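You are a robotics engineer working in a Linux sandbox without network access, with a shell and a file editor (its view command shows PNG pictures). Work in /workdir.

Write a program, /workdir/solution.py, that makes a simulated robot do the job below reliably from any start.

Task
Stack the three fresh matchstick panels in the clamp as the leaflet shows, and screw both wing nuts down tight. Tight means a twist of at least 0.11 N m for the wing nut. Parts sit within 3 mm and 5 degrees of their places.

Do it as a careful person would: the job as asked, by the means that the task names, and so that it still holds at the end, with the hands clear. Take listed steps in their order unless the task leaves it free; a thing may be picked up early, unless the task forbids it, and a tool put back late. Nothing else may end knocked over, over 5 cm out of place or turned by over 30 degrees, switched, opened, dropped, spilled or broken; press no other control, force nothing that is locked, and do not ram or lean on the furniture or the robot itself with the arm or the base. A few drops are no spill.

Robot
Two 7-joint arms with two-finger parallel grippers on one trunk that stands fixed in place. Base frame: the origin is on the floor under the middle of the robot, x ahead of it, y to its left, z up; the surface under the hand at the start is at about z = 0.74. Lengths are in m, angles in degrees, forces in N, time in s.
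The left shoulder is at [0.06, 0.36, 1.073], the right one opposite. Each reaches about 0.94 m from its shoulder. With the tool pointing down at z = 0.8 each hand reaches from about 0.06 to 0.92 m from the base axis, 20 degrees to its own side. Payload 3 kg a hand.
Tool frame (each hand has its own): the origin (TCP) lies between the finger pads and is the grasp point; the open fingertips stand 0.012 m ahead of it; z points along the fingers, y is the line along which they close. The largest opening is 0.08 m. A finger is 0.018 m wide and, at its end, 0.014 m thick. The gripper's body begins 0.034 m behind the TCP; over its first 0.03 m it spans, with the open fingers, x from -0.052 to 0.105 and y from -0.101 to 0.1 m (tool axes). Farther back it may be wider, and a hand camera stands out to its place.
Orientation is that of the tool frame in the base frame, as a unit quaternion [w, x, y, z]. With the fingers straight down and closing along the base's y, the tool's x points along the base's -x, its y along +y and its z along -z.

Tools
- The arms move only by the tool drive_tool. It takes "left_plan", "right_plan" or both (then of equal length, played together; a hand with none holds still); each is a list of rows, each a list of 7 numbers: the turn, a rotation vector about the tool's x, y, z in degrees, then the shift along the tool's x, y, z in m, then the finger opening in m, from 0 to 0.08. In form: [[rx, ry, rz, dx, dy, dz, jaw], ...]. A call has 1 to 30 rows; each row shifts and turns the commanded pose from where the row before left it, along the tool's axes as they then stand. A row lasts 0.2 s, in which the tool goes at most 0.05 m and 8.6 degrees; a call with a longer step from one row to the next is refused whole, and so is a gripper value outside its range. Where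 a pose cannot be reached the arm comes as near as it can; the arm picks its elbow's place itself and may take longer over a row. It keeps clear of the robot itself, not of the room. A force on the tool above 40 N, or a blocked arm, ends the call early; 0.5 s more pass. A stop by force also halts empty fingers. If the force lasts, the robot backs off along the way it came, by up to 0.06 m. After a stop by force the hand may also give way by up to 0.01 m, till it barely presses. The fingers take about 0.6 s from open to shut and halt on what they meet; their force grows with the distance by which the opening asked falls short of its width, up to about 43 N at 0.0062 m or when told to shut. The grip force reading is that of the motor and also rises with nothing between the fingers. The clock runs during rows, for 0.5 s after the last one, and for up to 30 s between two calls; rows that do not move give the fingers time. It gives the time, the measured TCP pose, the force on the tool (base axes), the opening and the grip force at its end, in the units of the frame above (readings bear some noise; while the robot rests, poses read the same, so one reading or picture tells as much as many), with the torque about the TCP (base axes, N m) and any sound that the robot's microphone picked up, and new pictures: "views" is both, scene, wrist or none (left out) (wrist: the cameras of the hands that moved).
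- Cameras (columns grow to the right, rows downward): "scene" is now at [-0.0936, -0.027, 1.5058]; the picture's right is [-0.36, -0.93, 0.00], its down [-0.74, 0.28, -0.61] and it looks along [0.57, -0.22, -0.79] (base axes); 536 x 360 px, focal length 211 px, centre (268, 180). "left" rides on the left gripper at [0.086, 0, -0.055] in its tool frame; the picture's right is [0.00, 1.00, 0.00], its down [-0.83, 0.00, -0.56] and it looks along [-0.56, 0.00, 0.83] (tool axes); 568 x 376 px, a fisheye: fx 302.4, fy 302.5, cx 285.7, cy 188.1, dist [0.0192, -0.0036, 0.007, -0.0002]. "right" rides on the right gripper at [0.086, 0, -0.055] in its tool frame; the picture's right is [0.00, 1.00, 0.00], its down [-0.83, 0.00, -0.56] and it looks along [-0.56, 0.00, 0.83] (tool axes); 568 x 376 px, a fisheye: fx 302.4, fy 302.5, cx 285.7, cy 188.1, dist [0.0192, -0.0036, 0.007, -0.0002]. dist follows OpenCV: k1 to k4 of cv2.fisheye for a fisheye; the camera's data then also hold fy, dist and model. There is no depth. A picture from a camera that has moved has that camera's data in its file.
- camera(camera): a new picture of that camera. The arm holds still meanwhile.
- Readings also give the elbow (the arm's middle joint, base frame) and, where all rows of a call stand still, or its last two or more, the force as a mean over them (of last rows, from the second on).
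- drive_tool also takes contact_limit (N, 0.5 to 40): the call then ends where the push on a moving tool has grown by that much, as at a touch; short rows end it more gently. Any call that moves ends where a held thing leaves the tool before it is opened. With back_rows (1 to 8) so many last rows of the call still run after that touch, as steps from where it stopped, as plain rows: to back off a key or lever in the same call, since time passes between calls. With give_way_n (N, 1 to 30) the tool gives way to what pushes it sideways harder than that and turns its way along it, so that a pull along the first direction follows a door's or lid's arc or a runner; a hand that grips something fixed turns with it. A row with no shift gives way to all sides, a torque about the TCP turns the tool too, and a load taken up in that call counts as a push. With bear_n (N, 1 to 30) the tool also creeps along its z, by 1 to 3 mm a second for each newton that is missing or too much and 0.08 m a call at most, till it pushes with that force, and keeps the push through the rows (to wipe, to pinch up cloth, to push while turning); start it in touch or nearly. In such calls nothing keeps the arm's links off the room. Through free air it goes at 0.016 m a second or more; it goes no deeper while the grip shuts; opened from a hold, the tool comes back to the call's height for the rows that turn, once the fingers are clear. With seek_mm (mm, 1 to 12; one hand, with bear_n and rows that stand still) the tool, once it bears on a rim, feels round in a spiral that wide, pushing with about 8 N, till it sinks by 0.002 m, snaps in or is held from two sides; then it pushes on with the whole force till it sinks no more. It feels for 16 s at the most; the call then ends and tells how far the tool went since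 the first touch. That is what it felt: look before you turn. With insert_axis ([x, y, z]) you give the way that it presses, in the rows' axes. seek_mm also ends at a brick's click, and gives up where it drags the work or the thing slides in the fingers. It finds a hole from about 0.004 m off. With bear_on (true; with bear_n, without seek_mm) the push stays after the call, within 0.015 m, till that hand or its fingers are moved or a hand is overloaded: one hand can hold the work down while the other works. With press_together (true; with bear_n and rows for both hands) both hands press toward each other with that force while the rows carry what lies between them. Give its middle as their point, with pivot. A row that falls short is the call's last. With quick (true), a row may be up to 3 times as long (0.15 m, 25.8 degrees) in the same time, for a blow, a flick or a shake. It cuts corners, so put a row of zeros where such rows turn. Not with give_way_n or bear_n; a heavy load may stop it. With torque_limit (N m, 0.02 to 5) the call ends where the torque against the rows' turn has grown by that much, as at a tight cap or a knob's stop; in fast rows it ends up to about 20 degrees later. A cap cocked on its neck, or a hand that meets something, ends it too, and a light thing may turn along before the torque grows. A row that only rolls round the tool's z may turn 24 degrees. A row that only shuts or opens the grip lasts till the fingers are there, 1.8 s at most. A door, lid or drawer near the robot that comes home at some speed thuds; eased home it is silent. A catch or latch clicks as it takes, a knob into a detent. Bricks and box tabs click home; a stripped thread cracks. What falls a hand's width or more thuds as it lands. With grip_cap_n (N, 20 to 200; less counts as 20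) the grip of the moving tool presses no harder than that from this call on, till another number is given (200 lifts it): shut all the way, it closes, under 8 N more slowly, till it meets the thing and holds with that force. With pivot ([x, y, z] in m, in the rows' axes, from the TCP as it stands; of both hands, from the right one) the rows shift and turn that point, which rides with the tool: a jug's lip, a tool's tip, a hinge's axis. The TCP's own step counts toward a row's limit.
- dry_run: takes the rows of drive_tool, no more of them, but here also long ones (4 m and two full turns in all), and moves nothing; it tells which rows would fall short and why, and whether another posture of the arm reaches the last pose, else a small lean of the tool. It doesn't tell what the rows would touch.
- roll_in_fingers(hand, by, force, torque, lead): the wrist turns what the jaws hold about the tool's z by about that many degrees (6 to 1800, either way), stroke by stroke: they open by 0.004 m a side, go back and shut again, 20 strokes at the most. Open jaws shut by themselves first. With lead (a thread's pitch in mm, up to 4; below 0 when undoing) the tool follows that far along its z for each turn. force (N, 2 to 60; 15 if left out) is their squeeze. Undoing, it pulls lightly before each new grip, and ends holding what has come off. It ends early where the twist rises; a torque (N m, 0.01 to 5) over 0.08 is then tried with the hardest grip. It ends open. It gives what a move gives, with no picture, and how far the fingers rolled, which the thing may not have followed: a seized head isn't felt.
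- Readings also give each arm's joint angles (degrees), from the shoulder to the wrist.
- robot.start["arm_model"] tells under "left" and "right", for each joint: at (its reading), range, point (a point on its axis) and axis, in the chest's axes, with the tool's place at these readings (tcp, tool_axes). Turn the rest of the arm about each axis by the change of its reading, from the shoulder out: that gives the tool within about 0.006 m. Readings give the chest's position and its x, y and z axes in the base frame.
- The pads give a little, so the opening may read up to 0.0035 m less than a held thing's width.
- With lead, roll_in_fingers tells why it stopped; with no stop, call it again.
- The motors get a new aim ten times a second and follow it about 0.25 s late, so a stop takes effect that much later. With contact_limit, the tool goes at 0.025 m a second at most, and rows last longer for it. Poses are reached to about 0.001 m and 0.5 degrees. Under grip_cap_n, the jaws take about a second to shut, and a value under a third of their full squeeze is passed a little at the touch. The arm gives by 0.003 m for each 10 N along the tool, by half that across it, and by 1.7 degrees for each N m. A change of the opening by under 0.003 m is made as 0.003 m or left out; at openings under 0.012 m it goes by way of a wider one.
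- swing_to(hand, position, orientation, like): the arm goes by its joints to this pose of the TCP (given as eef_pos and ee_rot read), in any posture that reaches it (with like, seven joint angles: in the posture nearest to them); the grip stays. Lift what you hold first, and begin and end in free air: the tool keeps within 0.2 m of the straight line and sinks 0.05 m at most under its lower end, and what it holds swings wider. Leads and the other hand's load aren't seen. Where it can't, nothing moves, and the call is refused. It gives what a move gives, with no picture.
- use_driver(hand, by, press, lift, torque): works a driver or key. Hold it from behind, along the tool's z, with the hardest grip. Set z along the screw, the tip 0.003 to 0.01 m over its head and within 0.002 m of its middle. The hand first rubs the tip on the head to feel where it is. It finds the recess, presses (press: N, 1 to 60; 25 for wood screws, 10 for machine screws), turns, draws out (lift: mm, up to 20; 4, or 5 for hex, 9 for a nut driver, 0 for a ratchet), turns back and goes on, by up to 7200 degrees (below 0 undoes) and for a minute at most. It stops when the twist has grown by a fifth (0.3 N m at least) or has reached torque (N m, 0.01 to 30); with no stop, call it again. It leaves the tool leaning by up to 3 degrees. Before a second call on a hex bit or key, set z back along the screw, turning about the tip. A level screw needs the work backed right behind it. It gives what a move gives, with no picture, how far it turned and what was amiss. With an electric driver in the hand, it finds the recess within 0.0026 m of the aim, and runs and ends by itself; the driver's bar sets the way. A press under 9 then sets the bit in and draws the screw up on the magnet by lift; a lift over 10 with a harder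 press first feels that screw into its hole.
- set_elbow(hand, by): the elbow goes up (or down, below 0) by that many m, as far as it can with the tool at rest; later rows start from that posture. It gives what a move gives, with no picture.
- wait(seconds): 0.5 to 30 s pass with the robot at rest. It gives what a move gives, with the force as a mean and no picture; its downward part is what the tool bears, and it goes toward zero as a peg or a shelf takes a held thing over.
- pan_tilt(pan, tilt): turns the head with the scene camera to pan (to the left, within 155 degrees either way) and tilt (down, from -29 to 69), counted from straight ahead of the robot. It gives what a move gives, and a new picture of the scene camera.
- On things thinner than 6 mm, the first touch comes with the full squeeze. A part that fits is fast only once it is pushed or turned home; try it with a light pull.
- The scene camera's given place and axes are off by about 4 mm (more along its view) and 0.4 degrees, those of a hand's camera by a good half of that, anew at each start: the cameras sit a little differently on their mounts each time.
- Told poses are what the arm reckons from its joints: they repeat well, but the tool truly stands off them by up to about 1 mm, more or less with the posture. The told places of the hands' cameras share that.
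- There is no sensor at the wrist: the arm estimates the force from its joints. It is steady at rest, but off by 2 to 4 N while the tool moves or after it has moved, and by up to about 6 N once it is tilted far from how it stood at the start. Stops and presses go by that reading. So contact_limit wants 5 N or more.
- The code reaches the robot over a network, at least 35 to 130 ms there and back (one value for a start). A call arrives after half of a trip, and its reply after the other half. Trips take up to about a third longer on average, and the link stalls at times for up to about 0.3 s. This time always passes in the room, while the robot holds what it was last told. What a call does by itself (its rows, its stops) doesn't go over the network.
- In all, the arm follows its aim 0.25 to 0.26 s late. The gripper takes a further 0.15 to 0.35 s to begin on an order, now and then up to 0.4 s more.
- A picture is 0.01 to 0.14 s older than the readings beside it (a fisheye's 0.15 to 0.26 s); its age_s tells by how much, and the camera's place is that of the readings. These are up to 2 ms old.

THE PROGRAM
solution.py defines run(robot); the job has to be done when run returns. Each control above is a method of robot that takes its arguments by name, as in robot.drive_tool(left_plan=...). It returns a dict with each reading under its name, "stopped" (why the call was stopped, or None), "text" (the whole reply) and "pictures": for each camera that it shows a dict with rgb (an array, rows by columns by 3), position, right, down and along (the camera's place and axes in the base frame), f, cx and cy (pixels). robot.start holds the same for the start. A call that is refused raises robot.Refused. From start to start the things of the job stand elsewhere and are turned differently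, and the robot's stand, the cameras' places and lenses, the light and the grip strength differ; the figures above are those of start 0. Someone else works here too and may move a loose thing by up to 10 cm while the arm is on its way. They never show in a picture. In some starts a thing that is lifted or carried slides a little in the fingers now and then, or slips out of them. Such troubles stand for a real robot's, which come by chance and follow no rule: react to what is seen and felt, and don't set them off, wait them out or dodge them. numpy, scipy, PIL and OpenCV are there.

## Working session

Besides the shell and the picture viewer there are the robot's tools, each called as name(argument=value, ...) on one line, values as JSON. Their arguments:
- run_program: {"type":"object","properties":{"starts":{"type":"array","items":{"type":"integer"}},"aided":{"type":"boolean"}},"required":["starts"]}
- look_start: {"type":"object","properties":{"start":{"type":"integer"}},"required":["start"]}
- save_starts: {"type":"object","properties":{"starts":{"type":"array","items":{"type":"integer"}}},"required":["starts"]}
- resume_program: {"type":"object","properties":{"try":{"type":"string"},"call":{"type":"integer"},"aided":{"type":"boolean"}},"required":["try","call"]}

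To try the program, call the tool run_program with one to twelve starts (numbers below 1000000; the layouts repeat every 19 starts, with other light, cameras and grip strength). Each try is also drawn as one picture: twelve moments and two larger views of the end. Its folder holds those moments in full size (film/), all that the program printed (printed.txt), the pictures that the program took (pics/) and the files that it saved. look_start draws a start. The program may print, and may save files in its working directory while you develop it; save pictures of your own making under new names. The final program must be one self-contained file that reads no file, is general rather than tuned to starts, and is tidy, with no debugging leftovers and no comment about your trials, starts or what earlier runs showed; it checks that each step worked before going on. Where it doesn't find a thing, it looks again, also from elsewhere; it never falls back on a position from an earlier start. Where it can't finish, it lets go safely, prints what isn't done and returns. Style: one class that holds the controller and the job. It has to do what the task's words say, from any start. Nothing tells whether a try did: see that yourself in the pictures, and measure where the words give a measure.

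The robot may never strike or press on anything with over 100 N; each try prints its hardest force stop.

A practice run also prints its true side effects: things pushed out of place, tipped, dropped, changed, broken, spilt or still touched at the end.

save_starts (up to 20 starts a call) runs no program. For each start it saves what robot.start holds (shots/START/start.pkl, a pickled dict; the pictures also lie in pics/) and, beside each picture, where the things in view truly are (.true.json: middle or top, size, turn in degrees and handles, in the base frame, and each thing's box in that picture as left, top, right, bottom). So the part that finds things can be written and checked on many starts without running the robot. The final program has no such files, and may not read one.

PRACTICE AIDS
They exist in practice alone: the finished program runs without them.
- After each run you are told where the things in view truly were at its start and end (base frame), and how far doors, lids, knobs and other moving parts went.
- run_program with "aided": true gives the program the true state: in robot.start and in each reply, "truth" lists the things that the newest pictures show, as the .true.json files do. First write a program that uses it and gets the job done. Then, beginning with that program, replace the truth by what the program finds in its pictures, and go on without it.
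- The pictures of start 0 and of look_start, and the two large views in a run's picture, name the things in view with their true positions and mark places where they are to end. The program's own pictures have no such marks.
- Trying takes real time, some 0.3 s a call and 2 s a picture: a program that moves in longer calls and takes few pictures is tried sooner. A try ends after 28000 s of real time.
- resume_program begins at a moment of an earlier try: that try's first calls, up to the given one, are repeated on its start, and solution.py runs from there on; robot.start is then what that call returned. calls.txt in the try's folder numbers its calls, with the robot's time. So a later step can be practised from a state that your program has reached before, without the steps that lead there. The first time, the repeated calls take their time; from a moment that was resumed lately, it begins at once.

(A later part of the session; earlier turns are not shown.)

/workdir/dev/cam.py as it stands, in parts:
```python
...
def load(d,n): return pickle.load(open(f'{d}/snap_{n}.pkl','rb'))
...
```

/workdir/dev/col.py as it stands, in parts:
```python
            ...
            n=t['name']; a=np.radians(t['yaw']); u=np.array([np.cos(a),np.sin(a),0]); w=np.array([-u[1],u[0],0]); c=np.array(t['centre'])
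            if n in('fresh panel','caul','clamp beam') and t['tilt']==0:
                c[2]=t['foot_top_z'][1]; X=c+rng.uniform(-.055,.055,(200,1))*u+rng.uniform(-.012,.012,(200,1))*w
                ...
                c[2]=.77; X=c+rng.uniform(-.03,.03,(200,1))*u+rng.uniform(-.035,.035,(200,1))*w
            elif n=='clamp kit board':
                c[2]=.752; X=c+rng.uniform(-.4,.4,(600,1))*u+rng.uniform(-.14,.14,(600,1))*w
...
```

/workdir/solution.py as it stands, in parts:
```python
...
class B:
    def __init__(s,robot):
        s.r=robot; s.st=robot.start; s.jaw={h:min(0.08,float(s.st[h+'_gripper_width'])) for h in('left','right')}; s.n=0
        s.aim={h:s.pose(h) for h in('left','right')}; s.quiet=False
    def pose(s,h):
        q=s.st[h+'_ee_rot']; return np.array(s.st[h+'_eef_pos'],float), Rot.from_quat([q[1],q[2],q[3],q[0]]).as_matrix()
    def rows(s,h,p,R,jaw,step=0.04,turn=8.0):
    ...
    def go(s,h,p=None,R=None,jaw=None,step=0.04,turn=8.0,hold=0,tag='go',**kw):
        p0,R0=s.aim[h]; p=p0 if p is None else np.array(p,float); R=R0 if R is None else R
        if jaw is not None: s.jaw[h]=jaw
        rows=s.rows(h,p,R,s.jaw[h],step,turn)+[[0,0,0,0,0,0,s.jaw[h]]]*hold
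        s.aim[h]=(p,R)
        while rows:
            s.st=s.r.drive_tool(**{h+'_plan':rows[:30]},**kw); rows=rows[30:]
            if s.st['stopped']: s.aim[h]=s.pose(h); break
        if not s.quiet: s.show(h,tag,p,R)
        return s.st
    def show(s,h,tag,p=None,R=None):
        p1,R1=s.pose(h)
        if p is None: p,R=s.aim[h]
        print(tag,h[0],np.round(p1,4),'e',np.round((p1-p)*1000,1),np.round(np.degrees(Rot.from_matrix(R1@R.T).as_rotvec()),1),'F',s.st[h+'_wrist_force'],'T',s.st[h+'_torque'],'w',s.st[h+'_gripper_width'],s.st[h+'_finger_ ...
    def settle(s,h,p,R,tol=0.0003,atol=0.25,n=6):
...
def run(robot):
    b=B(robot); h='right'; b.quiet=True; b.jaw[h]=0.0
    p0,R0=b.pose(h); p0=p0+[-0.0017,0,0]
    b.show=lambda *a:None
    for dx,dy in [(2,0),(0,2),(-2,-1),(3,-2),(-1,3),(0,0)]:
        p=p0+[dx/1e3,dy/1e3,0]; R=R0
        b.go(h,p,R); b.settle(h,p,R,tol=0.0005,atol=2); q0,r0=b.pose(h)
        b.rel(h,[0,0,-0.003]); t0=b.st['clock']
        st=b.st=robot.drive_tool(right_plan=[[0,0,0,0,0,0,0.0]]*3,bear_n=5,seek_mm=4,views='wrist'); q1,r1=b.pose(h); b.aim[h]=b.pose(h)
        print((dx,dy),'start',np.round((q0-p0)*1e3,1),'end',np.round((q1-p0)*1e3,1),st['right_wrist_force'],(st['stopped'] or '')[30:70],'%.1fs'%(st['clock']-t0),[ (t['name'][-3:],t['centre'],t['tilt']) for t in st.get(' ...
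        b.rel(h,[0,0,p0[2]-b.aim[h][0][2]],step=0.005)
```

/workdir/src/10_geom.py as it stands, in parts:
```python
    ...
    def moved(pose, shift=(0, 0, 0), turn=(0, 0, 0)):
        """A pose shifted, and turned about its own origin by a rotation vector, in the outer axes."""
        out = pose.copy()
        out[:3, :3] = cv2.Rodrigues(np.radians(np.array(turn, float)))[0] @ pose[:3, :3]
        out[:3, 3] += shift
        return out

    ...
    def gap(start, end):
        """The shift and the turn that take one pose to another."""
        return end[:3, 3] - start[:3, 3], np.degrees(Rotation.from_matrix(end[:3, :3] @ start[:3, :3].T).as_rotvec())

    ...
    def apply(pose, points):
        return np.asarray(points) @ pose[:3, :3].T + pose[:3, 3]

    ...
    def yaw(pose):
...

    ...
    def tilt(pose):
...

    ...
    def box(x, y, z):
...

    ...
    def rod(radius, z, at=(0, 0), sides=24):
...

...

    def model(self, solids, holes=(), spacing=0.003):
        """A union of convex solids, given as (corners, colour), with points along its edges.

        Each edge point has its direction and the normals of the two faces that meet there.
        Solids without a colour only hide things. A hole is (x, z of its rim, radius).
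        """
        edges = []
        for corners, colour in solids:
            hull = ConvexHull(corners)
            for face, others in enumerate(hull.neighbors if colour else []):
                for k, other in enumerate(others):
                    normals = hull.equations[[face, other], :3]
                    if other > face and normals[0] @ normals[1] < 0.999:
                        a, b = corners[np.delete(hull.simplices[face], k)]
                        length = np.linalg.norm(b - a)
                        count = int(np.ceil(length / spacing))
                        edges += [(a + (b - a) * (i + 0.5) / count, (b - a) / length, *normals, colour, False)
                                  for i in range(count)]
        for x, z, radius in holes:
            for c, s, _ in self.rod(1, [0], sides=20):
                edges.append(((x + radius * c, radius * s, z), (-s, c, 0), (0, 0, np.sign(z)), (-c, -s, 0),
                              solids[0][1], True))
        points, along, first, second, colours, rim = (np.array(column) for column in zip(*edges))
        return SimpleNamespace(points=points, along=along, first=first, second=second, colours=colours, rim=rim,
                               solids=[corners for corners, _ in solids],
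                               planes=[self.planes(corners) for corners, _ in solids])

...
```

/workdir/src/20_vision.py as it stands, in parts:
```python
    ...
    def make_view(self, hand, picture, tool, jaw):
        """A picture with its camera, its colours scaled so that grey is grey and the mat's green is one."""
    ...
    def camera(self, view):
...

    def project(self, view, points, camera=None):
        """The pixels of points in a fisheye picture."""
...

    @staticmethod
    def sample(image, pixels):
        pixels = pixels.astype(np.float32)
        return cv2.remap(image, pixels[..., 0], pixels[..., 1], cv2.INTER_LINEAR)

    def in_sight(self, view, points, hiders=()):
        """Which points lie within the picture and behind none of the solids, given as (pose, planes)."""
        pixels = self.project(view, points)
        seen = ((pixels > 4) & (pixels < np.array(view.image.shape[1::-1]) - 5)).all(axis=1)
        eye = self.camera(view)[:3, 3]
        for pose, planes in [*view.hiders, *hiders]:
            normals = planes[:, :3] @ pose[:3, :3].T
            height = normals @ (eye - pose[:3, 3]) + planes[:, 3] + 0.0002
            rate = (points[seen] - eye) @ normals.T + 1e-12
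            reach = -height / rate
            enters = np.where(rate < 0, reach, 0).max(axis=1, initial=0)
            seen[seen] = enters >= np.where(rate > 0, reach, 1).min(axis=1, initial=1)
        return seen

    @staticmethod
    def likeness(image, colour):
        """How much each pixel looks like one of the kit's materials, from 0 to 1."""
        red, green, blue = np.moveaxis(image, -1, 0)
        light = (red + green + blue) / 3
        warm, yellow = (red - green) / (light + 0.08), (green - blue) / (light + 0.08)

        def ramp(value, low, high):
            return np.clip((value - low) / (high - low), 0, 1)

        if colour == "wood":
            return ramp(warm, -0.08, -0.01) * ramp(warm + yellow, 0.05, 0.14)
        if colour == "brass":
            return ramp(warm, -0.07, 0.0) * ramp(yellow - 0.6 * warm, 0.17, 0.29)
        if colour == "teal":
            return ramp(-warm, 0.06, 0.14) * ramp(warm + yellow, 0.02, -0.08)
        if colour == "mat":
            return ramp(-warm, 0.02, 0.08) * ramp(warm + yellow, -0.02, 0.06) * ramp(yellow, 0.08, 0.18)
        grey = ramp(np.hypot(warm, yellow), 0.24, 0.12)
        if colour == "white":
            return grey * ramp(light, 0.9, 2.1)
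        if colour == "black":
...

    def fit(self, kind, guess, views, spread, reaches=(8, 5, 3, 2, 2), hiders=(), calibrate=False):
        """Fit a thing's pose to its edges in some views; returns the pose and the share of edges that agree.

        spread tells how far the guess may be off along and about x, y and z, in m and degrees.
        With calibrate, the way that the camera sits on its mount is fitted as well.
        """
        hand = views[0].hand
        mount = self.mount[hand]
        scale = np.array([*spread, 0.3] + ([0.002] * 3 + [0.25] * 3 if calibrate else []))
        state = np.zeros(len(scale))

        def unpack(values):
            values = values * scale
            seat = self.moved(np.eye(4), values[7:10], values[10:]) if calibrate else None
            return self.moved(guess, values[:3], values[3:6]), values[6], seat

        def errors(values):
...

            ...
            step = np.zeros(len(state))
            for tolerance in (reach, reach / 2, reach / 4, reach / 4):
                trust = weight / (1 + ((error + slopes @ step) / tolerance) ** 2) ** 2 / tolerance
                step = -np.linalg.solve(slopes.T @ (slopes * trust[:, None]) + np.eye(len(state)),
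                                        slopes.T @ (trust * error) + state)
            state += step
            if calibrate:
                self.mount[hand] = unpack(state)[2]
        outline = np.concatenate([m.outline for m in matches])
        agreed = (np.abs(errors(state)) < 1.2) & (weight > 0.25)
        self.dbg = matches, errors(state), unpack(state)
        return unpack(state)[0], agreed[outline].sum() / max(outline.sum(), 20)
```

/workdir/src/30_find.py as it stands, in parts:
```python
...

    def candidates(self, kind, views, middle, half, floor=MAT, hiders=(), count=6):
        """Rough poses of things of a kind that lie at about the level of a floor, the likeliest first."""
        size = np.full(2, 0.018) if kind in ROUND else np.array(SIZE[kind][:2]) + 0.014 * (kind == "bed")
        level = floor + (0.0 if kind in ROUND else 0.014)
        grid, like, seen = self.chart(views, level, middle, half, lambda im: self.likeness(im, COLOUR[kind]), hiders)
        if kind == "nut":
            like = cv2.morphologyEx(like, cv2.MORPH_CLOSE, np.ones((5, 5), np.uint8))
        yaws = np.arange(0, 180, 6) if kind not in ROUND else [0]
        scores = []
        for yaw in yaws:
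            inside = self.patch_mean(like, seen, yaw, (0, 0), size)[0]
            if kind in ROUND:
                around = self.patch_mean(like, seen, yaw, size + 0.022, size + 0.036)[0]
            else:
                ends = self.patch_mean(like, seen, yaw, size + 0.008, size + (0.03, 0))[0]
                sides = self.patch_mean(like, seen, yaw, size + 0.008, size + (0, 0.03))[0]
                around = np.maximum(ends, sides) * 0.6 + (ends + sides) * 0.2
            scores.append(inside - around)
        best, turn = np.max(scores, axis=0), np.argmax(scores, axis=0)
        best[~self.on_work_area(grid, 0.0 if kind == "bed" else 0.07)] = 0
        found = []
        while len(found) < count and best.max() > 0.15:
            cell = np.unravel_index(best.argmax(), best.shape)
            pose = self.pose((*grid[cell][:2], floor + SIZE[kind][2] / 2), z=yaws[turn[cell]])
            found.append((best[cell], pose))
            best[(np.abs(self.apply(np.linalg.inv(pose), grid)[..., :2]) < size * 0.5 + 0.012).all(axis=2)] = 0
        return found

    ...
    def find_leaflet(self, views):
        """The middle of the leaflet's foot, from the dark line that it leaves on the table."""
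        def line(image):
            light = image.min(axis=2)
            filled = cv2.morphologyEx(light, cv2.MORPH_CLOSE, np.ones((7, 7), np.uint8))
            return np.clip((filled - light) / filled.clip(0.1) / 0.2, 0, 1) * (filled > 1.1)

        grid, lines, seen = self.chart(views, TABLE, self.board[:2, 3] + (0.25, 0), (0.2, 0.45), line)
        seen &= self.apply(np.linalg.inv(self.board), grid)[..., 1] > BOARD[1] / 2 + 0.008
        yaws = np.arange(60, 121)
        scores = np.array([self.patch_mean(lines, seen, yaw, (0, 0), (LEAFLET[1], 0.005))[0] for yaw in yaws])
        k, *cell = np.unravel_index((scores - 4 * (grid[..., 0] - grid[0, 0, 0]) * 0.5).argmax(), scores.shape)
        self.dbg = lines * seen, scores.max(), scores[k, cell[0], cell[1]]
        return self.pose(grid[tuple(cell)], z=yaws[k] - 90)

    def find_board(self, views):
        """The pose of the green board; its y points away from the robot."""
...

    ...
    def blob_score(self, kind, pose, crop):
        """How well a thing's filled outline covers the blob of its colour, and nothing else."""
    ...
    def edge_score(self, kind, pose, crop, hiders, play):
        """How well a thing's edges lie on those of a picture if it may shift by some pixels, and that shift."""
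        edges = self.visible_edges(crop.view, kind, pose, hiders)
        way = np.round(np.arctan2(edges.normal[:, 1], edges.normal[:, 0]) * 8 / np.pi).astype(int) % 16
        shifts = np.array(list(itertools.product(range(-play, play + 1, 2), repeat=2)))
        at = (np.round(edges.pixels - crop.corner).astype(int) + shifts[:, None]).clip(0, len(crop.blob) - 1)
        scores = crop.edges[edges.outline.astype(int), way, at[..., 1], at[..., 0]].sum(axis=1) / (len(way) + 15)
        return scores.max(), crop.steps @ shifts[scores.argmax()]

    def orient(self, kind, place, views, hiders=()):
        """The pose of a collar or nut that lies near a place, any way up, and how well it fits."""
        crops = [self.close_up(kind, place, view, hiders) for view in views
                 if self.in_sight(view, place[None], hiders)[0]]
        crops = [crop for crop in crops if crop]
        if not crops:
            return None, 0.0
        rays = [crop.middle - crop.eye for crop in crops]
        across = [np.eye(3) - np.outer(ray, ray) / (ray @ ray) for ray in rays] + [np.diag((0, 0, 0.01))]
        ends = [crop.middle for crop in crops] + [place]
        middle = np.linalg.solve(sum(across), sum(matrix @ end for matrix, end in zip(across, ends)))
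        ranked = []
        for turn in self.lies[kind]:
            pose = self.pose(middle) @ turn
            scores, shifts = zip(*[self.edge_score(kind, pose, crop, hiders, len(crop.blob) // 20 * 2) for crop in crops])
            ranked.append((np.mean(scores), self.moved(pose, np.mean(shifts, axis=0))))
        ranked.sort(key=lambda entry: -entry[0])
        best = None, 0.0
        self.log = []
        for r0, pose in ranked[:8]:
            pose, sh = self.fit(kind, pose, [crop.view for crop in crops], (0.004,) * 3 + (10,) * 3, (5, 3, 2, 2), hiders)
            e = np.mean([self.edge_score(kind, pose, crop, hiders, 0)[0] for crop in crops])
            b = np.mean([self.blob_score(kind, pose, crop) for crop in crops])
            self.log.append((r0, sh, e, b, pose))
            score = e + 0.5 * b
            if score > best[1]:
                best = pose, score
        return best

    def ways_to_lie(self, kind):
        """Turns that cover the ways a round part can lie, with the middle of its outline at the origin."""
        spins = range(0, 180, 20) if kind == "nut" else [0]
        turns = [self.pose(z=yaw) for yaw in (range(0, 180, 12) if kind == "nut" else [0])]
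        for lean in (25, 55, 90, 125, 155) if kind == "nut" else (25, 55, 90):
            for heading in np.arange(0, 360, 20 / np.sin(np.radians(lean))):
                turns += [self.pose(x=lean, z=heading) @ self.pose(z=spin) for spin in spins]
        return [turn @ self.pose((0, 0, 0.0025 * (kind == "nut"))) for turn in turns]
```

```bash
cd /workdir && cat > src/00_head.py <<'EOF'
"""Stack three matchstick panels in the clamp and screw both wing nuts down.

The leaflet's order is panel, caul, panel, caul, panel, beam, two collars, two wing nuts.
Things are found by colour and shape in the pictures of the hand cameras, and measured by
fitting their edges. Grips and ways are planned on a height map of all that was found.
Poses are 4 x 4 matrices, lengths are in m and angles in degrees. A step that fails raises
InterruptedError and is tried again; RuntimeError ends the job.
"""
import itertools
from types import SimpleNamespace

import cv2
import numpy as np
from scipy.spatial import ConvexHull
from scipy.spatial.transform import Rotation

# The robot. With DOWN, the fingers point down and the hand camera is on the robot's side of them.
SIDE = {"left": 1, "right": -1}
SHOULDER = {"left": np.array([0.06, 0.36, 1.073]), "right": np.array([0.06, -0.36, 1.073])}
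PARK = {"left": (0.35, 0.5, 1.06), "right": (0.35, -0.55, 1.06)}
DOWN = np.diag([-1.0, 1.0, -1.0, 1.0])
TIP = 0.012
TWIST_RANGE = 134

# Levels of the table, the green board on it, the rests under the slabs, and the clamp's bed.
TABLE = 0.740
MAT = TABLE + 0.012
RISER = MAT + 0.010
BED = MAT + 0.018
MAT_COLOUR = np.array([0.875, 1.0, 0.745], np.float32)

# The kit. A part's origin is its middle, that of the bed or the board the middle of its top.
SIZE = {"panel": (0.133, 0.042, 0.0075), "caul": (0.176, 0.042, 0.010), "beam": (0.176, 0.042, 0.018),
        "collar": (0.022, 0.022, 0.011), "nut": (0.040, 0.018, 0.021), "bed": (0.190, 0.096, 0.018)}
COLOUR = {"panel": "wood", "caul": "white", "beam": "teal", "collar": "black", "nut": "brass", "bed": "wood"}
SLABS = ("panel", "caul", "beam")
ROUND = ("collar", "nut")
BOARD = (0.84, 0.30)
LEAFLET = (0.193, 0.42, 0.265)
STUD_X, STUD_TOP, HOLE, LEAD = 0.072, 0.084, 0.0048, 0.00125
WING = ((7, 2.5), (13, 4), (20, 15), (19.3, 19.5), (17, 21), (12.5, 21), (7, 11))
ORDER = ("panel", "caul", "panel", "caul", "panel", "beam", "collar", "collar", "nut", "nut")

# The twist that the nuts are given, in N m: well over the 0.11 asked, since its reading is noisy.
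TIGHT = 0.42

# Cell sizes of the colour charts and of the height map, and the map's corner and size.
CELL = 0.003
MAP_CELL, MAP_CORNER, MAP_SHAPE = 0.002, np.array([0.0, -0.9]), (550, 850)


class ClampJob:
    """The controller of both arms, what it knows of the table, and the job."""

    def __init__(self, robot):
        self.robot, self.state = robot, robot.start
        self.models = self.kit_models()
        self.lies = {kind: self.ways_to_lie(kind) for kind in ROUND}
        self.body, self.finger = self.hand_shape()
        self.mount = {hand: np.eye(4) for hand in SIDE}
        self.gain = {hand: np.full(3, 1 / 110, np.float32) for hand in SIDE}
        self.jaw = {hand: 0.08 for hand in SIDE}
        self.chance = np.random.default_rng(0)
        self.board = self.leaflet = self.bed = self.held = None
        self.scenery, self.loose, self.stack = [], [], []
        self.surveys = self.setbacks = 0

EOF
python3 - <<'EOF'
s=open('/workdir/src/10_geom.py').read()
a=s.index('    def model(')
s=s[:a]+'''    @staticmethod
    def skin(corners, spacing=0.005):
        """Points all over the faces of a convex solid."""
        points = [corners]
        for a, b, c in corners[ConvexHull(corners).simplices]:
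            count = int(np.linalg.norm([b - a, c - a, c - b], axis=1).max() / spacing) + 1
            steps = np.array([(i, j) for i in range(count + 1) for j in range(count + 1 - i)]) / count
            points.append(a + steps @ (b - a, c - a))
        points = np.vstack(points)
        return points[np.unique((points / spacing).round(), axis=0, return_index=True)[1]]

    @staticmethod
    def thing(kind, pose):
        return SimpleNamespace(kind=kind, pose=pose)

    def model(self, solids, holes=(), spacing=0.003):
        """A union of convex solids, given as (corners, colour), with points along its edges.

        Each edge point has its direction and the normals of the two faces that meet there.
        Solids without a colour only stand in the way. A hole is (x, z of its rim, radius).
        """
        edges = []
        for corners, colour in solids:
            hull = ConvexHull(corners)
            for face, others in enumerate(hull.neighbors if colour else []):
                for k, other in enumerate(others):
                    normals = hull.equations[[face, other], :3]
                    if other > face and normals[0] @ normals[1] < 0.999:
                        a, b = corners[np.delete(hull.simplices[face], k)]
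                        length = np.linalg.norm(b - a)
                        count = int(np.ceil(length / spacing))
                        edges += [(a + (b - a) * (i + 0.5) / count, (b - a) / length, *normals, colour, False)
                                  for i in range(count)]
        for x, z, radius in holes:
            for c, s, _ in self.rod(1, [0], sides=20):
                edges.append(((x + radius * c, radius * s, z), (-s, c, 0), (0, 0, np.sign(z)), (-c, -s, 0),
                              solids[0][1], True))
        points, along, first, second, colours, rim = (np.array(column) for column in zip(*edges))
        return SimpleNamespace(points=points, along=along, first=first, second=second, colours=colours, rim=rim,
                               solids=[corners for corners, _ in solids],
                               planes=[self.planes(corners) for corners, _ in solids])

    def kit_models(self):
        """The shapes of the parts, of the bed with its studs, guide pins and cleats, and of the scenery."""
        models = {}
        for kind in SLABS:
            x, y, z = np.array(SIZE[kind]) / 2
            holes = [] if kind == "panel" else [(a, b, HOLE) for a in (-STUD_X, STUD_X) for b in (-z, z)]
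            models[kind] = self.model([(self.box((-x, x), (-y, y), (-z, z)), COLOUR[kind])], holes)
        radius, _, z = np.array(SIZE["collar"]) / 2
        models["collar"] = self.model([(self.rod(radius, (-z, z), sides=40), "black")],
                                      [(0, -z, HOLE), (0, z, HOLE)], 0.0015)
        z = SIZE["nut"][2] / 2
        wings = [np.array([(side * a / 1000, y, b / 1000 - z) for a, b in WING for y in (-0.0019, 0.0019)])
                 for side in (-1, 1)]
        models["nut"] = self.model([(solid, "brass") for solid in [self.rod(0.009, (-z, 0.011 - z), sides=32)] + wings],
                                   [(0, -z, 0.0042), (0, 0.011 - z, 0.0042)], 0.0015)
        for kind, model in models.items():
            model.cover = self.planes(self.box(*[(-half, half) for half in np.array(SIZE[kind]) / 2]))

        x, y, z = np.array(SIZE["bed"]) / (2, 2, 1)
        solids = [(self.box((-x, x), (-y, y), (-z, 0)), "wood")]
        for side in (-1, 1):
            solids += [(self.rod(0.0041, (0, STUD_TOP - 0.0005), (side * STUD_X, 0)), "steel"),
                       (self.box((-0.0665, 0.0665), (side * 0.049, side * 0.057), (-z, -0.008)), None),
                       (self.box((side * 0.096, side * 0.104), (-0.0335, 0.0335), (-z, -0.008)), None)]
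            solids += [(self.rod(0.0036, (0, 0.052), (side * 0.0475, b), 8), None) for b in (-0.026, 0.026)]
        models["bed"] = self.model(solids)
        models["bed"].cover = models["bed"].planes[0]

        x, y = np.array(BOARD) / 2
        models["board"] = self.model([(self.box((-x, x), (-y, y), (TABLE - MAT, 0)), "mat")], spacing=0.01)
        models["table"] = SimpleNamespace(solids=[self.box((-x - 0.09, x + 0.09), (-0.6, 0.6), [TABLE - MAT])])
        models["risers"] = SimpleNamespace(solids=[self.box((a - 0.005, a + 0.005), (-0.017, 0.017), [0])
                                                   for a in (-0.045, 0.045)])
        depth, width, height = np.array(LEAFLET) + (0.006, 0.04, 0.005)
        steps = [self.box((k * depth / 2 - 0.003, depth - k * depth / 2), (-width / 2, width / 2), [k * height])
                 for k in np.linspace(0, 0.99, 34)]
        models["leaflet"] = SimpleNamespace(solids=[step + (0, 0, 0.008) for step in steps],
                                            cover=self.planes(np.vstack([steps[0], steps[-1]])))
        return models

    def hand_shape(self):
        """Points on a gripper's body, camera and wrist with a little room round them, and on its +y finger."""
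        stalk = np.vstack([self.box((x - 0.005, x + 0.005), (-0.006, 0.006), (z - 0.005, z + 0.005))
                           for x, z in ((0.03, -0.096), (0.085, -0.071))])
        solids = [self.box((-0.022, 0.034), (-0.103, 0.103), (-0.1, -0.032)),
                  self.box((-0.054, -0.02), (-0.018, 0.018), (-0.09, -0.043)),
                  self.box((0.076, 0.114), (-0.015, 0.015), (-0.088, -0.047)), stalk]
        body = [self.skin(solid, 0.007) for solid in solids] + [self.skin(self.rod(0.09, (-0.25, -0.115)), 0.02)]
        finger = np.vstack([self.box((-0.009, 0.009), (0, 0.014), (-0.008, TIP)),
                            self.box((-0.011, 0.011), (0, 0.03), [-0.034])])
        return np.vstack(body), self.skin(finger, 0.004)

'''
open('/workdir/src/10_geom.py','w').write(s)

s=open('/workdir/src/20_vision.py').read()
s=s.replace('''    def fit(self, kind, guess, views, spread, reaches=(8, 5, 3, 2, 2), hiders=(), calibrate=False):''','''    def fit(self, kind, guess, views, spread, reaches=(8, 5, 3, 2, 2), hiders=(), axes=np.eye(3), calibrate=False):''')
s=s.replace("along and about x, y and z, in m and degrees.","along and about three axes, in m and degrees.")
s=s.replace("return self.moved(guess, values[:3], values[3:6]), values[6], seat","return self.moved(guess, axes @ values[:3], axes @ values[3:6]), values[6], seat")
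s=s.replace('''        outline = np.concatenate([m.outline for m in matches])
        agreed = (np.abs(errors(state)) < 1.2) & (weight > 0.25)
''','''        worth = np.concatenate([np.where(m.outline, 1, 0.4) for m in matches])
        agreed = (np.abs(errors(state)) < 1.2) & (weight > 0.25)
''')
s=s.replace("agreed[outline].sum() / max(outline.sum(), 20)","worth[agreed].sum() / max(worth.sum(), 20)")
open('/workdir/src/20_vision.py','w').write(s)

s=open('/workdir/src/30_find.py').read()
a=s.index('        rays = [crop.middle - crop.eye'); b=s.index('    def ways_to_lie')
s=s[:a]+'''        middle = self.crossing(crops, [crop.middle for crop in crops], place)
        ranked = []
        for turn in self.lies[kind]:
            pose = self.pose(middle) @ turn
            scores, shifts = zip(*[self.edge_score(kind, pose, crop, hiders, 0.09) for crop in crops])
            ranked.append((np.mean(scores), pose, shifts))
        ranked.sort(key=lambda entry: -entry[0])
        best = None, 0.0
        for _, pose, shifts in ranked[:8]:
            pose = self.moved(pose, self.crossing(crops, middle + shifts, middle) - middle)
            pose, _ = self.fit(kind, pose, [crop.view for crop in crops], [0.004] * 3 + [10] * 3, (5, 3, 2, 2), hiders)
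            score = np.mean([self.edge_score(kind, pose, crop, hiders, 0)[0] + self.blob_score(kind, pose, crop) / 2
                             for crop in crops])
            best = max(best, (pose, score), key=lambda entry: entry[1])
        return best

    @staticmethod
    def crossing(crops, points, guess):
        """Where the lines from the cameras through some points meet; a guess of the height breaks ties."""
        rays = [point - crop.eye for crop, point in zip(crops, points)]
        across = [np.eye(3) - np.outer(ray, ray) / (ray @ ray) for ray in rays] + [np.diag((0, 0, 0.02))]
        return np.linalg.solve(sum(across), sum(matrix @ point for matrix, point in zip(across, [*points, guess])))

'''+s[b:]
s=s.replace('''if it may shift by some pixels, and that shift."""
        edges =''','''if it may shift by a share of the crop, and that shift."""
        edges =''')
s=s.replace('''        shifts = np.array(list(itertools.product(range(-play, play + 1, 2), repeat=2)))
''','''        most = round(play * len(crop.blob) / 2)
        shifts = 2 * np.mgrid[-most:most + 1, -most:most + 1].reshape(2, -1).T
''')
s=s.replace("        self.dbg = lines * seen, scores.max(), scores[k, cell[0], cell[1]]\n","")
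s+='''
    def measure(self, kind, guess, views, hiders):
        """The pose of a loose part that lies near a rough pose, or None, and how well the pictures agree."""
        if kind in ROUND:
            pose, score = self.orient(kind, guess[:3, 3], views, hiders)
            if score < 0.42:
                return None, score
        else:
            pose, score = self.fit(kind, guess, views, (0.008, 0.008, 0.008, 2, 6, 4), (12, 8, 5, 3, 2, 2), hiders,
                                   guess[:3, :3])
            if score < 0.4:
                return None, score
        if kind != "nut" and pose[2, 2] < 0:
            pose = pose @ self.pose(x=180)
        level = self.tilt(pose) < {"collar": 16, "nut": 7}.get(kind, 2.5)
        if level:
            pose = self.pose(pose[:3, 3], z=self.yaw(pose))
        lowest = self.apply(pose, self.models[kind].points)[:, 2].min()
        inside = (np.array(BOARD) / 2 - np.abs(self.apply(np.linalg.inv(self.board), pose[:3, 3])[:2])).min()
        floors = (TABLE, MAT, RISER) if kind in SLABS else [TABLE] * int(inside < 0.01) + [MAT] * int(inside > -0.01)
        drop = min((floor - lowest for floor in floors), key=abs)
        if abs(drop) < 0.008:
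            turn = 0 if level else 2
            pose, _ = self.fit(kind, self.moved(pose, (0, 0, drop)), views, (0.003, 0.003, 0, turn, turn, 3), (4, 3, 2),
                               hiders)
        return self.heads_up(pose, views) if kind == "panel" else pose, score

    def heads_up(self, pose, views):
        """A panel's pose, turned so that its y points to the red heads."""
        redness = []
        for side in (-1, 1):
            points = self.apply(pose, self.box(np.linspace(-0.055, 0.055, 23), [side * 0.018], [0.00375]))
            colours = np.vstack([self.sample(view.image, self.project(view, points)[None])[0][self.in_sight(view, points)]
                                 for view in views]).sum(axis=0)
            redness.append(colours[0] / (colours[1] + 1e-9))
        return pose if redness[1] > redness[0] else pose @ self.pose(z=180)

'''
open('/workdir/src/30_find.py','w').write(s)
EOF
cat > src/40_move.py <<'EOF'
    # ---------------------------------------------------------------- moving

    @staticmethod
    def expect(condition, trouble):
        if not condition:
            raise InterruptedError(trouble)

    def tool(self, hand):
        w, x, y, z = self.state[hand + "_ee_rot"]
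        pose = self.pose(self.state[hand + "_eef_pos"])
        pose[:3, :3] = Rotation.from_quat([x, y, z, w]).as_matrix()
        return pose

    def width(self, hand):
        return self.state[hand + "_gripper_width"]

    def play(self, hand, rows, **options):
        """Run rows of (turn, shift) and tell whether they ran to their end. What is held must stay held."""
        for first in range(0, len(rows), 30):
            plan = [[*map(float, row), self.jaw[hand]] for row in rows[first:first + 30]]
            self.state = self.robot.drive_tool(**{hand + "_plan": plan}, **options)
            if self.held and self.held.hand == hand and self.width(hand) < 0.6 * self.held.width:
                kind, self.held = self.held.kind, None
                raise InterruptedError(f"the {kind} slipped out of the fingers")
            if self.state["stopped"]:
                return False
        return True

    def rows(self, hand, poses, step=0.04, turn=8.0):
        """Rows that lead from the tool's pose through some poses."""
        rows, now = [], self.tool(hand)
        for pose in poses:
            shift, spin = self.gap(now, pose)
            count = int(max(np.linalg.norm(shift) / step, np.linalg.norm(spin) / turn)) + 1
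            for _ in range(count):
                rows.append([*(spin @ now[:3, :3] / count), *(shift @ now[:3, :3] / count)])
                now = self.moved(now, shift / count, spin / count)
        return rows

    def set_jaw(self, hand, opening, **options):
        self.jaw[hand] = float(min(opening, 0.08))
        self.play(hand, [[0] * 6], **options)

    def twist(self, hand, pose):
        """How far a tool pose is turned about the vertical from the middle of the wrist's range."""
        _, _, z, w = Rotation.from_matrix((pose @ DOWN)[:3, :3]).as_quat()
        x, y, _ = pose[:3, 3] - SHOULDER[hand]
        return (np.degrees(2 * np.arctan2(z, w) - np.arctan2(y, x)) + 45 * SIDE[hand] + 180) % 360 - 180

    def twisted(self, hand, pose, twist):
        """A tool pose turned about the vertical till it has a given twist."""
        return self.moved(pose, turn=(0, 0, twist - self.twist(hand, pose)))

    @staticmethod
    def stretch(hand, pose):
        """How far the wrist would be beyond an easy reach of the shoulder."""
        x, y, z = (pose[:3, 3] - SHOULDER[hand]) @ pose[:3, :3]
        return np.hypot(np.hypot(x, y) - 0.088, z - 0.207) - 0.705

    def in_reach(self, hand, pose):
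        return self.stretch(hand, pose) <= 0 and abs(self.twist(hand, pose)) <= TWIST_RANGE

    def relief(self, margin, things=None):
        """The height map of the scenery and some things, all of them grown sideways by a margin.

        What lies beyond the work area, or hasn't been seen yet, counts as standing high.
        """
        things = self.stack + self.loose if things is None else things
        heights = np.full(MAP_SHAPE, TABLE + (0.11 if self.scenery else LEAFLET[2]), np.float32)
        solids = [self.apply(thing.pose, solid) for thing in self.scenery + things
                  for solid in self.models[thing.kind].solids]
        for corners in sorted(solids, key=lambda corners: corners[:, 2].max()):
            cells = np.round((corners[:, 1::-1] - MAP_CORNER[::-1]) / MAP_CELL * 16).astype(np.int32)
            cv2.fillConvexPoly(heights, cv2.convexHull(cells), corners[:, 2].max(), shift=4)
        side = 2 * round(margin / MAP_CELL) + 1
        return cv2.dilate(heights, cv2.getStructuringElement(cv2.MORPH_ELLIPSE, (side, side)))

    @staticmethod
    def above(heights, points):
        """How far each point lies above a height map."""
        cells = np.round((points[:, :2] - MAP_CORNER) / MAP_CELL).astype(int).clip(0, np.array(MAP_SHAPE) - 1)
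        return points[:, 2] - heights[cells[:, 0], cells[:, 1]]

    def room(self, heights, tool, opening, held=None):
        """How far a hand, with what it holds, stays above a height map."""
        finger = self.finger + (0, opening / 2, 0)
        points = [self.body, finger, finger * (1, -1, 1)]
        if held:
            points.append(self.apply(held.pose, self.models[held.kind].points))
        return self.above(heights, self.apply(tool, np.vstack(points))).min()

    def route(self, hand, goal):
        """Poses that lead up from the tool's pose and across, to a goal or as low over it as is safe."""
        start, heights = self.tool(hand), self.relief(0.02)
        first, last = self.twist(hand, start), self.twist(hand, goal)
        shift, lean = self.gap(self.twisted(hand, start, 0), self.twisted(hand, goal, 0))
        count = min(int(max(np.linalg.norm(shift) / 0.03, abs(last - first) / 15, np.linalg.norm(lean) / 15)) + 1, 24)
        held = self.held if self.held and self.held.hand == hand else None
        poses, levels = [], []
        for share in np.linspace(0, 1, count + 1):
            pose = self.moved(self.twisted(hand, start, 0), share * shift, share * lean)
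            poses.append(self.twisted(hand, pose, first + share * (last - first)))
            levels.append(pose[2, 3] + 0.03 - self.room(heights, poses[-1], self.width(hand), held))
        for k, pose in enumerate(poses):
            pose[2, 3] = max(pose[2, 3], *levels[max(k - 2, 0):k + 3])
        return poses + [self.moved(goal, (0, 0, max(levels[-1] - goal[2, 3], 0)))]

    def can_reach(self, hand, goal):
        """Whether the arm can follow the route to a goal, and go down to it."""
        plan = [[*map(float, row), self.jaw[hand]] for row in self.rows(hand, self.route(hand, goal) + [goal], 1, 179)]
        return "every row is in reach" in self.robot.dry_run(**{hand + "_plan": plan})["text"]

    def travel(self, hand, goal):
        """Bring a hand to a goal, or over it if that lies low; the other hand makes way first."""
        self.park("left" if hand == "right" else "right")
        self.expect(self.play(hand, self.rows(hand, self.route(hand, goal))), "the arm met something on its way")

    def park(self, hand):
        goal = self.twisted(hand, self.pose(PARK[hand]) @ DOWN, 0)
        if np.linalg.norm(self.tool(hand)[:3, 3] - goal[:3, 3]) > 0.03:
            self.play(hand, self.rows(hand, self.route(hand, goal)))

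    def settle(self, hand, goal, tolerance=0.0005):
        """Correct the tool's pose till the ends of a slab in it would be that near to their places."""
        for _ in range(7):
            now = self.tool(hand)
            shift, turn = self.gap(now, goal)
            if np.hypot(*shift[:2]) + np.radians(abs(turn[2])) * STUD_X < tolerance and abs(shift[2]) < 0.002:
                break
            self.play(hand, self.rows(hand, [self.moved(now, 0.8 * shift, 0.8 * turn)]))

    def lower(self, hand, goal, limit=8):
        """Go straight down to a goal, gently, and tell how far over it a touch stopped the tool."""
        self.settle(hand, self.moved(goal, (0, 0, self.tool(hand)[2, 3] - goal[2, 3])), 0.002)
        return self.sink(hand, goal[2, 3], limit)

    def sink(self, hand, level, limit=8):
        """Sink to a level, and tell how far over it a touch stopped the tool. A false touch is gone through."""
        for _ in range(4):
            now = self.tool(hand)
            rows = self.rows(hand, [self.moved(now, (0, 0, level - now[2, 3]))], 0.005)
            if self.play(hand, rows, contact_limit=limit) or now[2, 3] - self.tool(hand)[2, 3] < 0.004:
                break
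            if self.tool(hand)[2, 3] - level < 0.005:
                break
            self.rise(hand, 0.002)
        return self.tool(hand)[2, 3] - level

    def rise(self, hand, height):
        self.play(hand, self.rows(hand, [self.moved(self.tool(hand), (0, 0, height))], 0.015))

    def look(self, hand):
        picture = self.robot.camera(camera=hand)["pictures"][hand]
        return self.make_view(hand, picture, self.tool(hand), self.width(hand))

    def look_from(self, hand, pose):
        """A picture from a tool pose, or from as near to it as the arm reaches."""
        while self.stretch(hand, pose) > 0:
            pose = self.moved(pose, 0.01 * (SHOULDER[hand] - pose[:3, 3]) * (1, 1, 0))
        self.travel(hand, self.twisted(hand, pose, np.clip(self.twist(hand, pose), -TWIST_RANGE, TWIST_RANGE)))
        return self.look(hand)

EOF
cat > src/50_world.py <<'EOF'
    # ---------------------------------------------------------------- knowing where things are

    def hiders(self, things):
        return [(thing.pose, self.models[thing.kind].cover) for thing in things]

    def survey(self):
        """Look over the whole work area, each time from other places, and list the parts that are still loose."""
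        shift = np.array([(0, 0), (0.05, 0.06), (-0.04, -0.06)][self.surveys % 3])
        self.surveys += 1
        views = []
        for hand, x, y in (("left", 0.45, 0.18), ("left", 0.65, 0.18), ("right", 0.45, -0.12), ("right", 0.65, -0.12),
                           ("right", 0.65, -0.42), ("right", 0.45, -0.42)):
            if self.jaw[hand] < 0.08:
                self.set_jaw(hand, 0.08)
            views.append(self.look_from(hand, self.pose((*(shift + (x, y)), 1.045), y=24) @ DOWN))
        if not self.bed:
            self.find_clamp(views)
        self.take_stock(views)

    def find_clamp(self, views):
        """Find the board, the leaflet and the bed, and learn from the bed how the hand cameras sit."""
        self.board = self.find_board(views)
        self.leaflet = self.thing("leaflet", self.find_leaflet(views))
        found = self.candidates("bed", views, self.board[:2, 3], (0.2, 0.45), self.hiders([self.leaflet]), 1)
        self.expect(found and found[0][0] > 0.5, "the clamp's bed wasn't seen")
        bed = self.thing("bed", self.pose((*found[0][1][:2, 3], BED), z=self.yaw(found[0][1]) % 180 - 180))
        board = self.thing("board", self.board)
        self.scenery = [self.thing("table", self.board), board, self.leaflet, bed]
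        for hand in ("right", "left"):
            seen = [view for view in views if view.hand == hand]
            for twist in (-90, 0, 90):
                over = self.twisted(hand, self.pose((*bed.pose[:2, 3], 0.91)) @ DOWN, twist * -SIDE[hand])
                seen.append(self.look_from(hand, over @ self.pose((0.02, 0, 0))))
            bed.pose, share = self.fit("bed", bed.pose, seen, (0.005, 0.005, 0.0003, 0, 0, 3), (14, 8, 5, 3, 2, 2),
                                       calibrate=True)
            self.expect(share > 0.3, "the clamp's bed couldn't be measured")
        self.board = board.pose = self.fit("board", self.board, views, (0.004, 0.004, 0, 0, 0, 1),
                                           hiders=self.hiders([self.leaflet, bed]))[0]
        self.bed = bed

    def take_stock(self, views):
        """List the loose parts: of each kind the best fitting ones, as many as the stack still needs."""
        self.loose = []
        for kind in ("beam", "caul", "panel", "nut", "collar"):
            needed = ORDER[len(self.stack):].count(kind)
            hiders = self.hiders([self.leaflet, self.bed, *self.stack, *self.loose])
            rough = self.candidates(kind, views, self.board[:2, 3] + (0.03, 0), (0.3, 0.55), hiders,
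                                    needed + 2) if needed else []
            found = []
            for likely, guess in rough:
                near = sorted(views, key=lambda view: np.linalg.norm(view.told[:3, 3] - guess[:3, 3]))[:3]
                pose, score = self.measure(kind, guess, near, hiders)
                if pose is not None:
                    found.append((score + likely / 2, pose))
            for _, pose in sorted(found, key=lambda entry: -entry[0]):
                others = [thing for thing in self.stack + self.loose if thing.kind == kind]
                if needed and all(np.linalg.norm((thing.pose - pose)[:3, 3]) > 0.015 for thing in others):
                    self.loose.append(self.thing(kind, pose))
                    needed -= 1
                    if kind in SLABS and self.surveys == 1 and abs(pose[2, 3] - SIZE[kind][2] / 2 - RISER) < 0.002:
                        self.scenery.append(self.thing("risers", self.pose((*pose[:2, 3], RISER), z=self.yaw(pose))))

    def examine(self, hand, thing):
        """Measure a loose part from two places close over it."""
        if self.jaw[hand] < 0.08:
            self.set_jaw(hand, 0.08)
        place = thing.pose[:3, 3]
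        sides = sorted((-0.07, 0.07), key=lambda side: abs(place[1] + side - self.tool(hand)[1, 3]))
        views = [self.look_from(hand, self.pose(place + (-0.005, side, 0.135)) @ DOWN) for side in sides]
        hiders = self.hiders([other for other in [self.bed, *self.stack, *self.loose] if other is not thing])
        pose, _ = self.measure(thing.kind, thing.pose, views, hiders)
        self.expect(pose is not None and np.linalg.norm(pose[:3, 3] - place) < 0.03,
                    f"the {thing.kind} isn't where it was")
        thing.pose = pose

    def measure_held(self, view):
        """Measure how the held part sits in the fingers, where it may have slid or tipped."""
        held, axes = self.held, view.tool[:3, :3]
        spread = (0.003, 0.001, 0.002, 0.5, 4, 1) if held.kind in SLABS else (0.003, 0.001, 0.0007, 1, 5, 8)
        best = None, 0.0
        for slid, tipped in itertools.product((0, -0.005, 0.005, -0.01, 0.01), (0, -10, 10)):
            guess = view.tool @ self.pose((slid, 0, 0), y=tipped) @ held.pose
            pose, share = self.fit(held.kind, guess, [view], spread, (14, 8, 5, 3, 2, 2), axes=axes)
            best = max(best, (pose, share - 0.02 * bool(slid or tipped)), key=lambda entry: entry[1])
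        self.expect(best[1] > 0.3, f"the {held.kind} can't be made out in the fingers")
        held.pose = np.linalg.inv(view.tool) @ best[0]
        view.hiders += self.hiders([self.thing(held.kind, best[0])])

    def view_bed(self):
        """Measure the held part and the bed in the same two pictures, so that the camera's errors cancel."""
        hand = self.held.hand
        over = self.bed.pose @ self.pose((0, 0, 0.135), z=90 - 90 * SIDE[hand]) @ DOWN
        poses = sorted((over @ self.pose((0.04, side, 0)) for side in (-0.07, 0.07)),
                       key=lambda pose: np.linalg.norm((pose - self.tool(hand))[:2, 3]))
        views = []
        for pose in poses:
            views.append(self.look_from(hand, pose))
            self.measure_held(views[-1])
        pose, share = self.fit("bed", self.bed.pose, views, (0.002, 0.002, 0.002, 0, 0, 1),
                               hiders=self.hiders(self.stack))
        self.expect(share > 0.25, "the clamp's bed isn't where it was")
        shift, turn = self.gap(self.bed.pose, pose)
        for thing in [self.bed, *self.stack]:
            thing.pose = self.moved(thing.pose, shift * (1, 1, 0), turn)

EOF
python3 - <<'EOF'
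s=open('/workdir/src/30_find.py').read()
s=s.replace("def candidates(self, kind, views, middle, half, floor=MAT, hiders=(), count=6):","def candidates(self, kind, views, middle, half, hiders, count, floor=MAT):")
open('/workdir/src/30_find.py','w').write(s)
EOF
cat > src/60_grip.py <<'EOF'
    # ---------------------------------------------------------------- picking up and putting down

    def handles(self, kind):
        """Where a part can be gripped: the tool's axes at the middle of the grip, in the part's frame.

        depth is how far the fingertips go below that middle, play how much higher they may stay.
        """
        def handle(cost, at, spin, width, depth, play):
            return SimpleNamespace(cost=cost, pose=self.pose(z=spin) @ self.pose(at) @ DOWN, width=width, depth=depth,
                                   play=play)

        _, width, height = SIZE[kind]
        if kind in SLABS:
            return [handle(abs(off - 0.012) / 0.012, (-off, 0, 0), spin, width, height / 2 - 0.0015, height - 0.0045)
                    for spin in (0, 180) for off in (0.012, 0.006, 0.022, -0.01, -0.03, 0.04, -0.05, 0.055)]
        if kind == "collar":
            return [handle(0, (0, 0, 0), spin, width, 0.003, 0.004) for spin in range(0, 360, 15)]
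        return ([handle(abs(off) / 15, (0, 0, -0.005), spin + off, width, 0.003, 0.004)
                 for spin in (0, 180) for off in (0, -15, 15)]
                + [handle(1, (0, 0, 0.0065), spin, SIZE[kind][0], 0.006, 0.006) for spin in (90, 270)])

    def grips(self, thing, things):
        """The ways to grip a loose part that keep the hand clear of some other things, with their costs."""
        maps = [self.relief(margin, things) for margin in (0.002, 0.006, 0.012)]
        for handle in self.handles(thing.kind):
            frame = thing.pose @ handle.pose
            x, y, z = frame[:3, 1]
            heading, slope = np.degrees(np.arctan2(-x, y)), np.degrees(np.arcsin(z))
            upright = np.linalg.inv(self.pose(x=slope, z=heading)) @ frame @ DOWN
            own = np.degrees(np.arctan2(upright[0, 2], upright[2, 2]))
            leans = {own, 0} if thing.kind in SLABS else {own, 0, -15, 15, -25, 25, 40}
            for lean, roll in itertools.product(leans, {slope, 0, -10, 10}):
                if abs(slope) > 32 or abs(roll) > 20 or abs(lean) > 45:
                    continue
                tool = self.pose(frame[:3, 3], x=roll, z=heading) @ self.pose(y=lean) @ DOWN
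                if lean == own and roll == slope:
                    tool = tool @ self.pose((0, 0, handle.depth - TIP))
                else:
                    tool = tool @ self.pose((0.006 * np.clip(-lean / 20, -1, 1), 0, -TIP))
                    tool[2, 3] -= handle.depth + handle.width / 2 * max(abs(z) - np.sin(np.radians(abs(roll))), 0)
                for spare in (0.022, 0.01):
                    rise = max(0.0008 - self.room(maps[0], tool, handle.width + spare), 0)
                    if rise > handle.play:
                        continue
                    pose = self.moved(tool, (0, 0, rise))
                    pitch = (lean - own + 180) % 360 - 180
                    cost = (handle.cost + abs(roll - slope) / 8 + abs(roll) / 20 + abs(lean) / 20 + rise / 0.004
                            + min(abs(pitch), 45) / 10 + max(pitch - 85, -pitch - 55, 0) / 5 + 1.5 * (spare < 0.02)
                            + sum(1.5 * (self.room(wide, pose, handle.width + spare) < 0) for wide in maps[1:]))
                    yield SimpleNamespace(cost=cost, pose=pose, opening=handle.width + spare, handle=handle, pitch=pitch,
                                          low=rise > 0.002 and thing.kind == "nut")

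    def in_fingers(self, hand, thing, grip, tool):
        """How a part comes to sit in the fingers, which centre it and square it."""
        x, _, z = self.apply(np.linalg.inv(tool) @ thing.pose, grip.handle.pose[:3, 3])
        pose = self.pose((x, 0, z), y=-grip.pitch) @ np.linalg.inv(grip.handle.pose)
        return SimpleNamespace(kind=thing.kind, hand=hand, pose=pose, width=grip.handle.width)

    def choose_grip(self, thing, hand):
        """The best hand and grip for a part; one that also serves to put it on the stack is much preferred."""
        options = []
        heights = self.relief(0.002, self.stack)
        for grip in self.grips(thing, [other for other in self.stack + self.loose if other is not thing]):
            for user in SIDE:
                if self.in_reach(user, grip.pose):
                    cost = grip.cost + (user != hand) + abs(self.twist(user, grip.pose)) / 200
                    options.append([cost + self.chance.uniform(0, 0.7 * self.setbacks), user, grip])
        options.sort(key=lambda option: option[0])
        for option in options[:80]:
            _, user, grip = option
            option[0] -= 6 * (self.place_for(self.in_fingers(user, thing, grip, grip.pose), heights) is not None)
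        for _, user, grip in sorted(options, key=lambda option: option[0])[:12]:
            if self.can_reach(user, grip.pose):
                return user, grip
        raise InterruptedError(f"there is no room to grip the {thing.kind}")

    def pick(self, thing):
        """Look at a part, grip it and lift it."""
        hand = "left" if thing.pose[1, 3] > 0.5 * self.bed.pose[1, 3] + 0.03 else "right"
        self.examine(hand, thing)
        hand, grip = self.choose_grip(thing, hand)
        self.set_jaw(hand, grip.opening)
        self.travel(hand, self.moved(grip.pose, (0, 0, 0.05)))
        pose, share = self.fit(thing.kind, thing.pose, [self.look(hand)], (0.003, 0.003, 0, 0, 0, 3),
                               hiders=self.hiders([self.bed, *self.stack]))
        self.expect(share > 0.25 and np.linalg.norm((pose - thing.pose)[:3, 3]) < 0.004,
                    f"the {thing.kind} isn't where it was")
        short = self.lower(hand, self.moved(grip.pose, (0, 0, -0.0025 * grip.low)))
        self.expect(short < 0.005, f"the hand met something on its way to the {thing.kind}")
        held = self.in_fingers(hand, thing, grip, self.tool(hand))
        self.set_jaw(hand, 0, grip_cap_n=25)
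        self.expect(-0.005 < self.width(hand) - held.width < 0.003, f"the fingers missed the {thing.kind}")
        self.loose = [other for other in self.loose if other is not thing]
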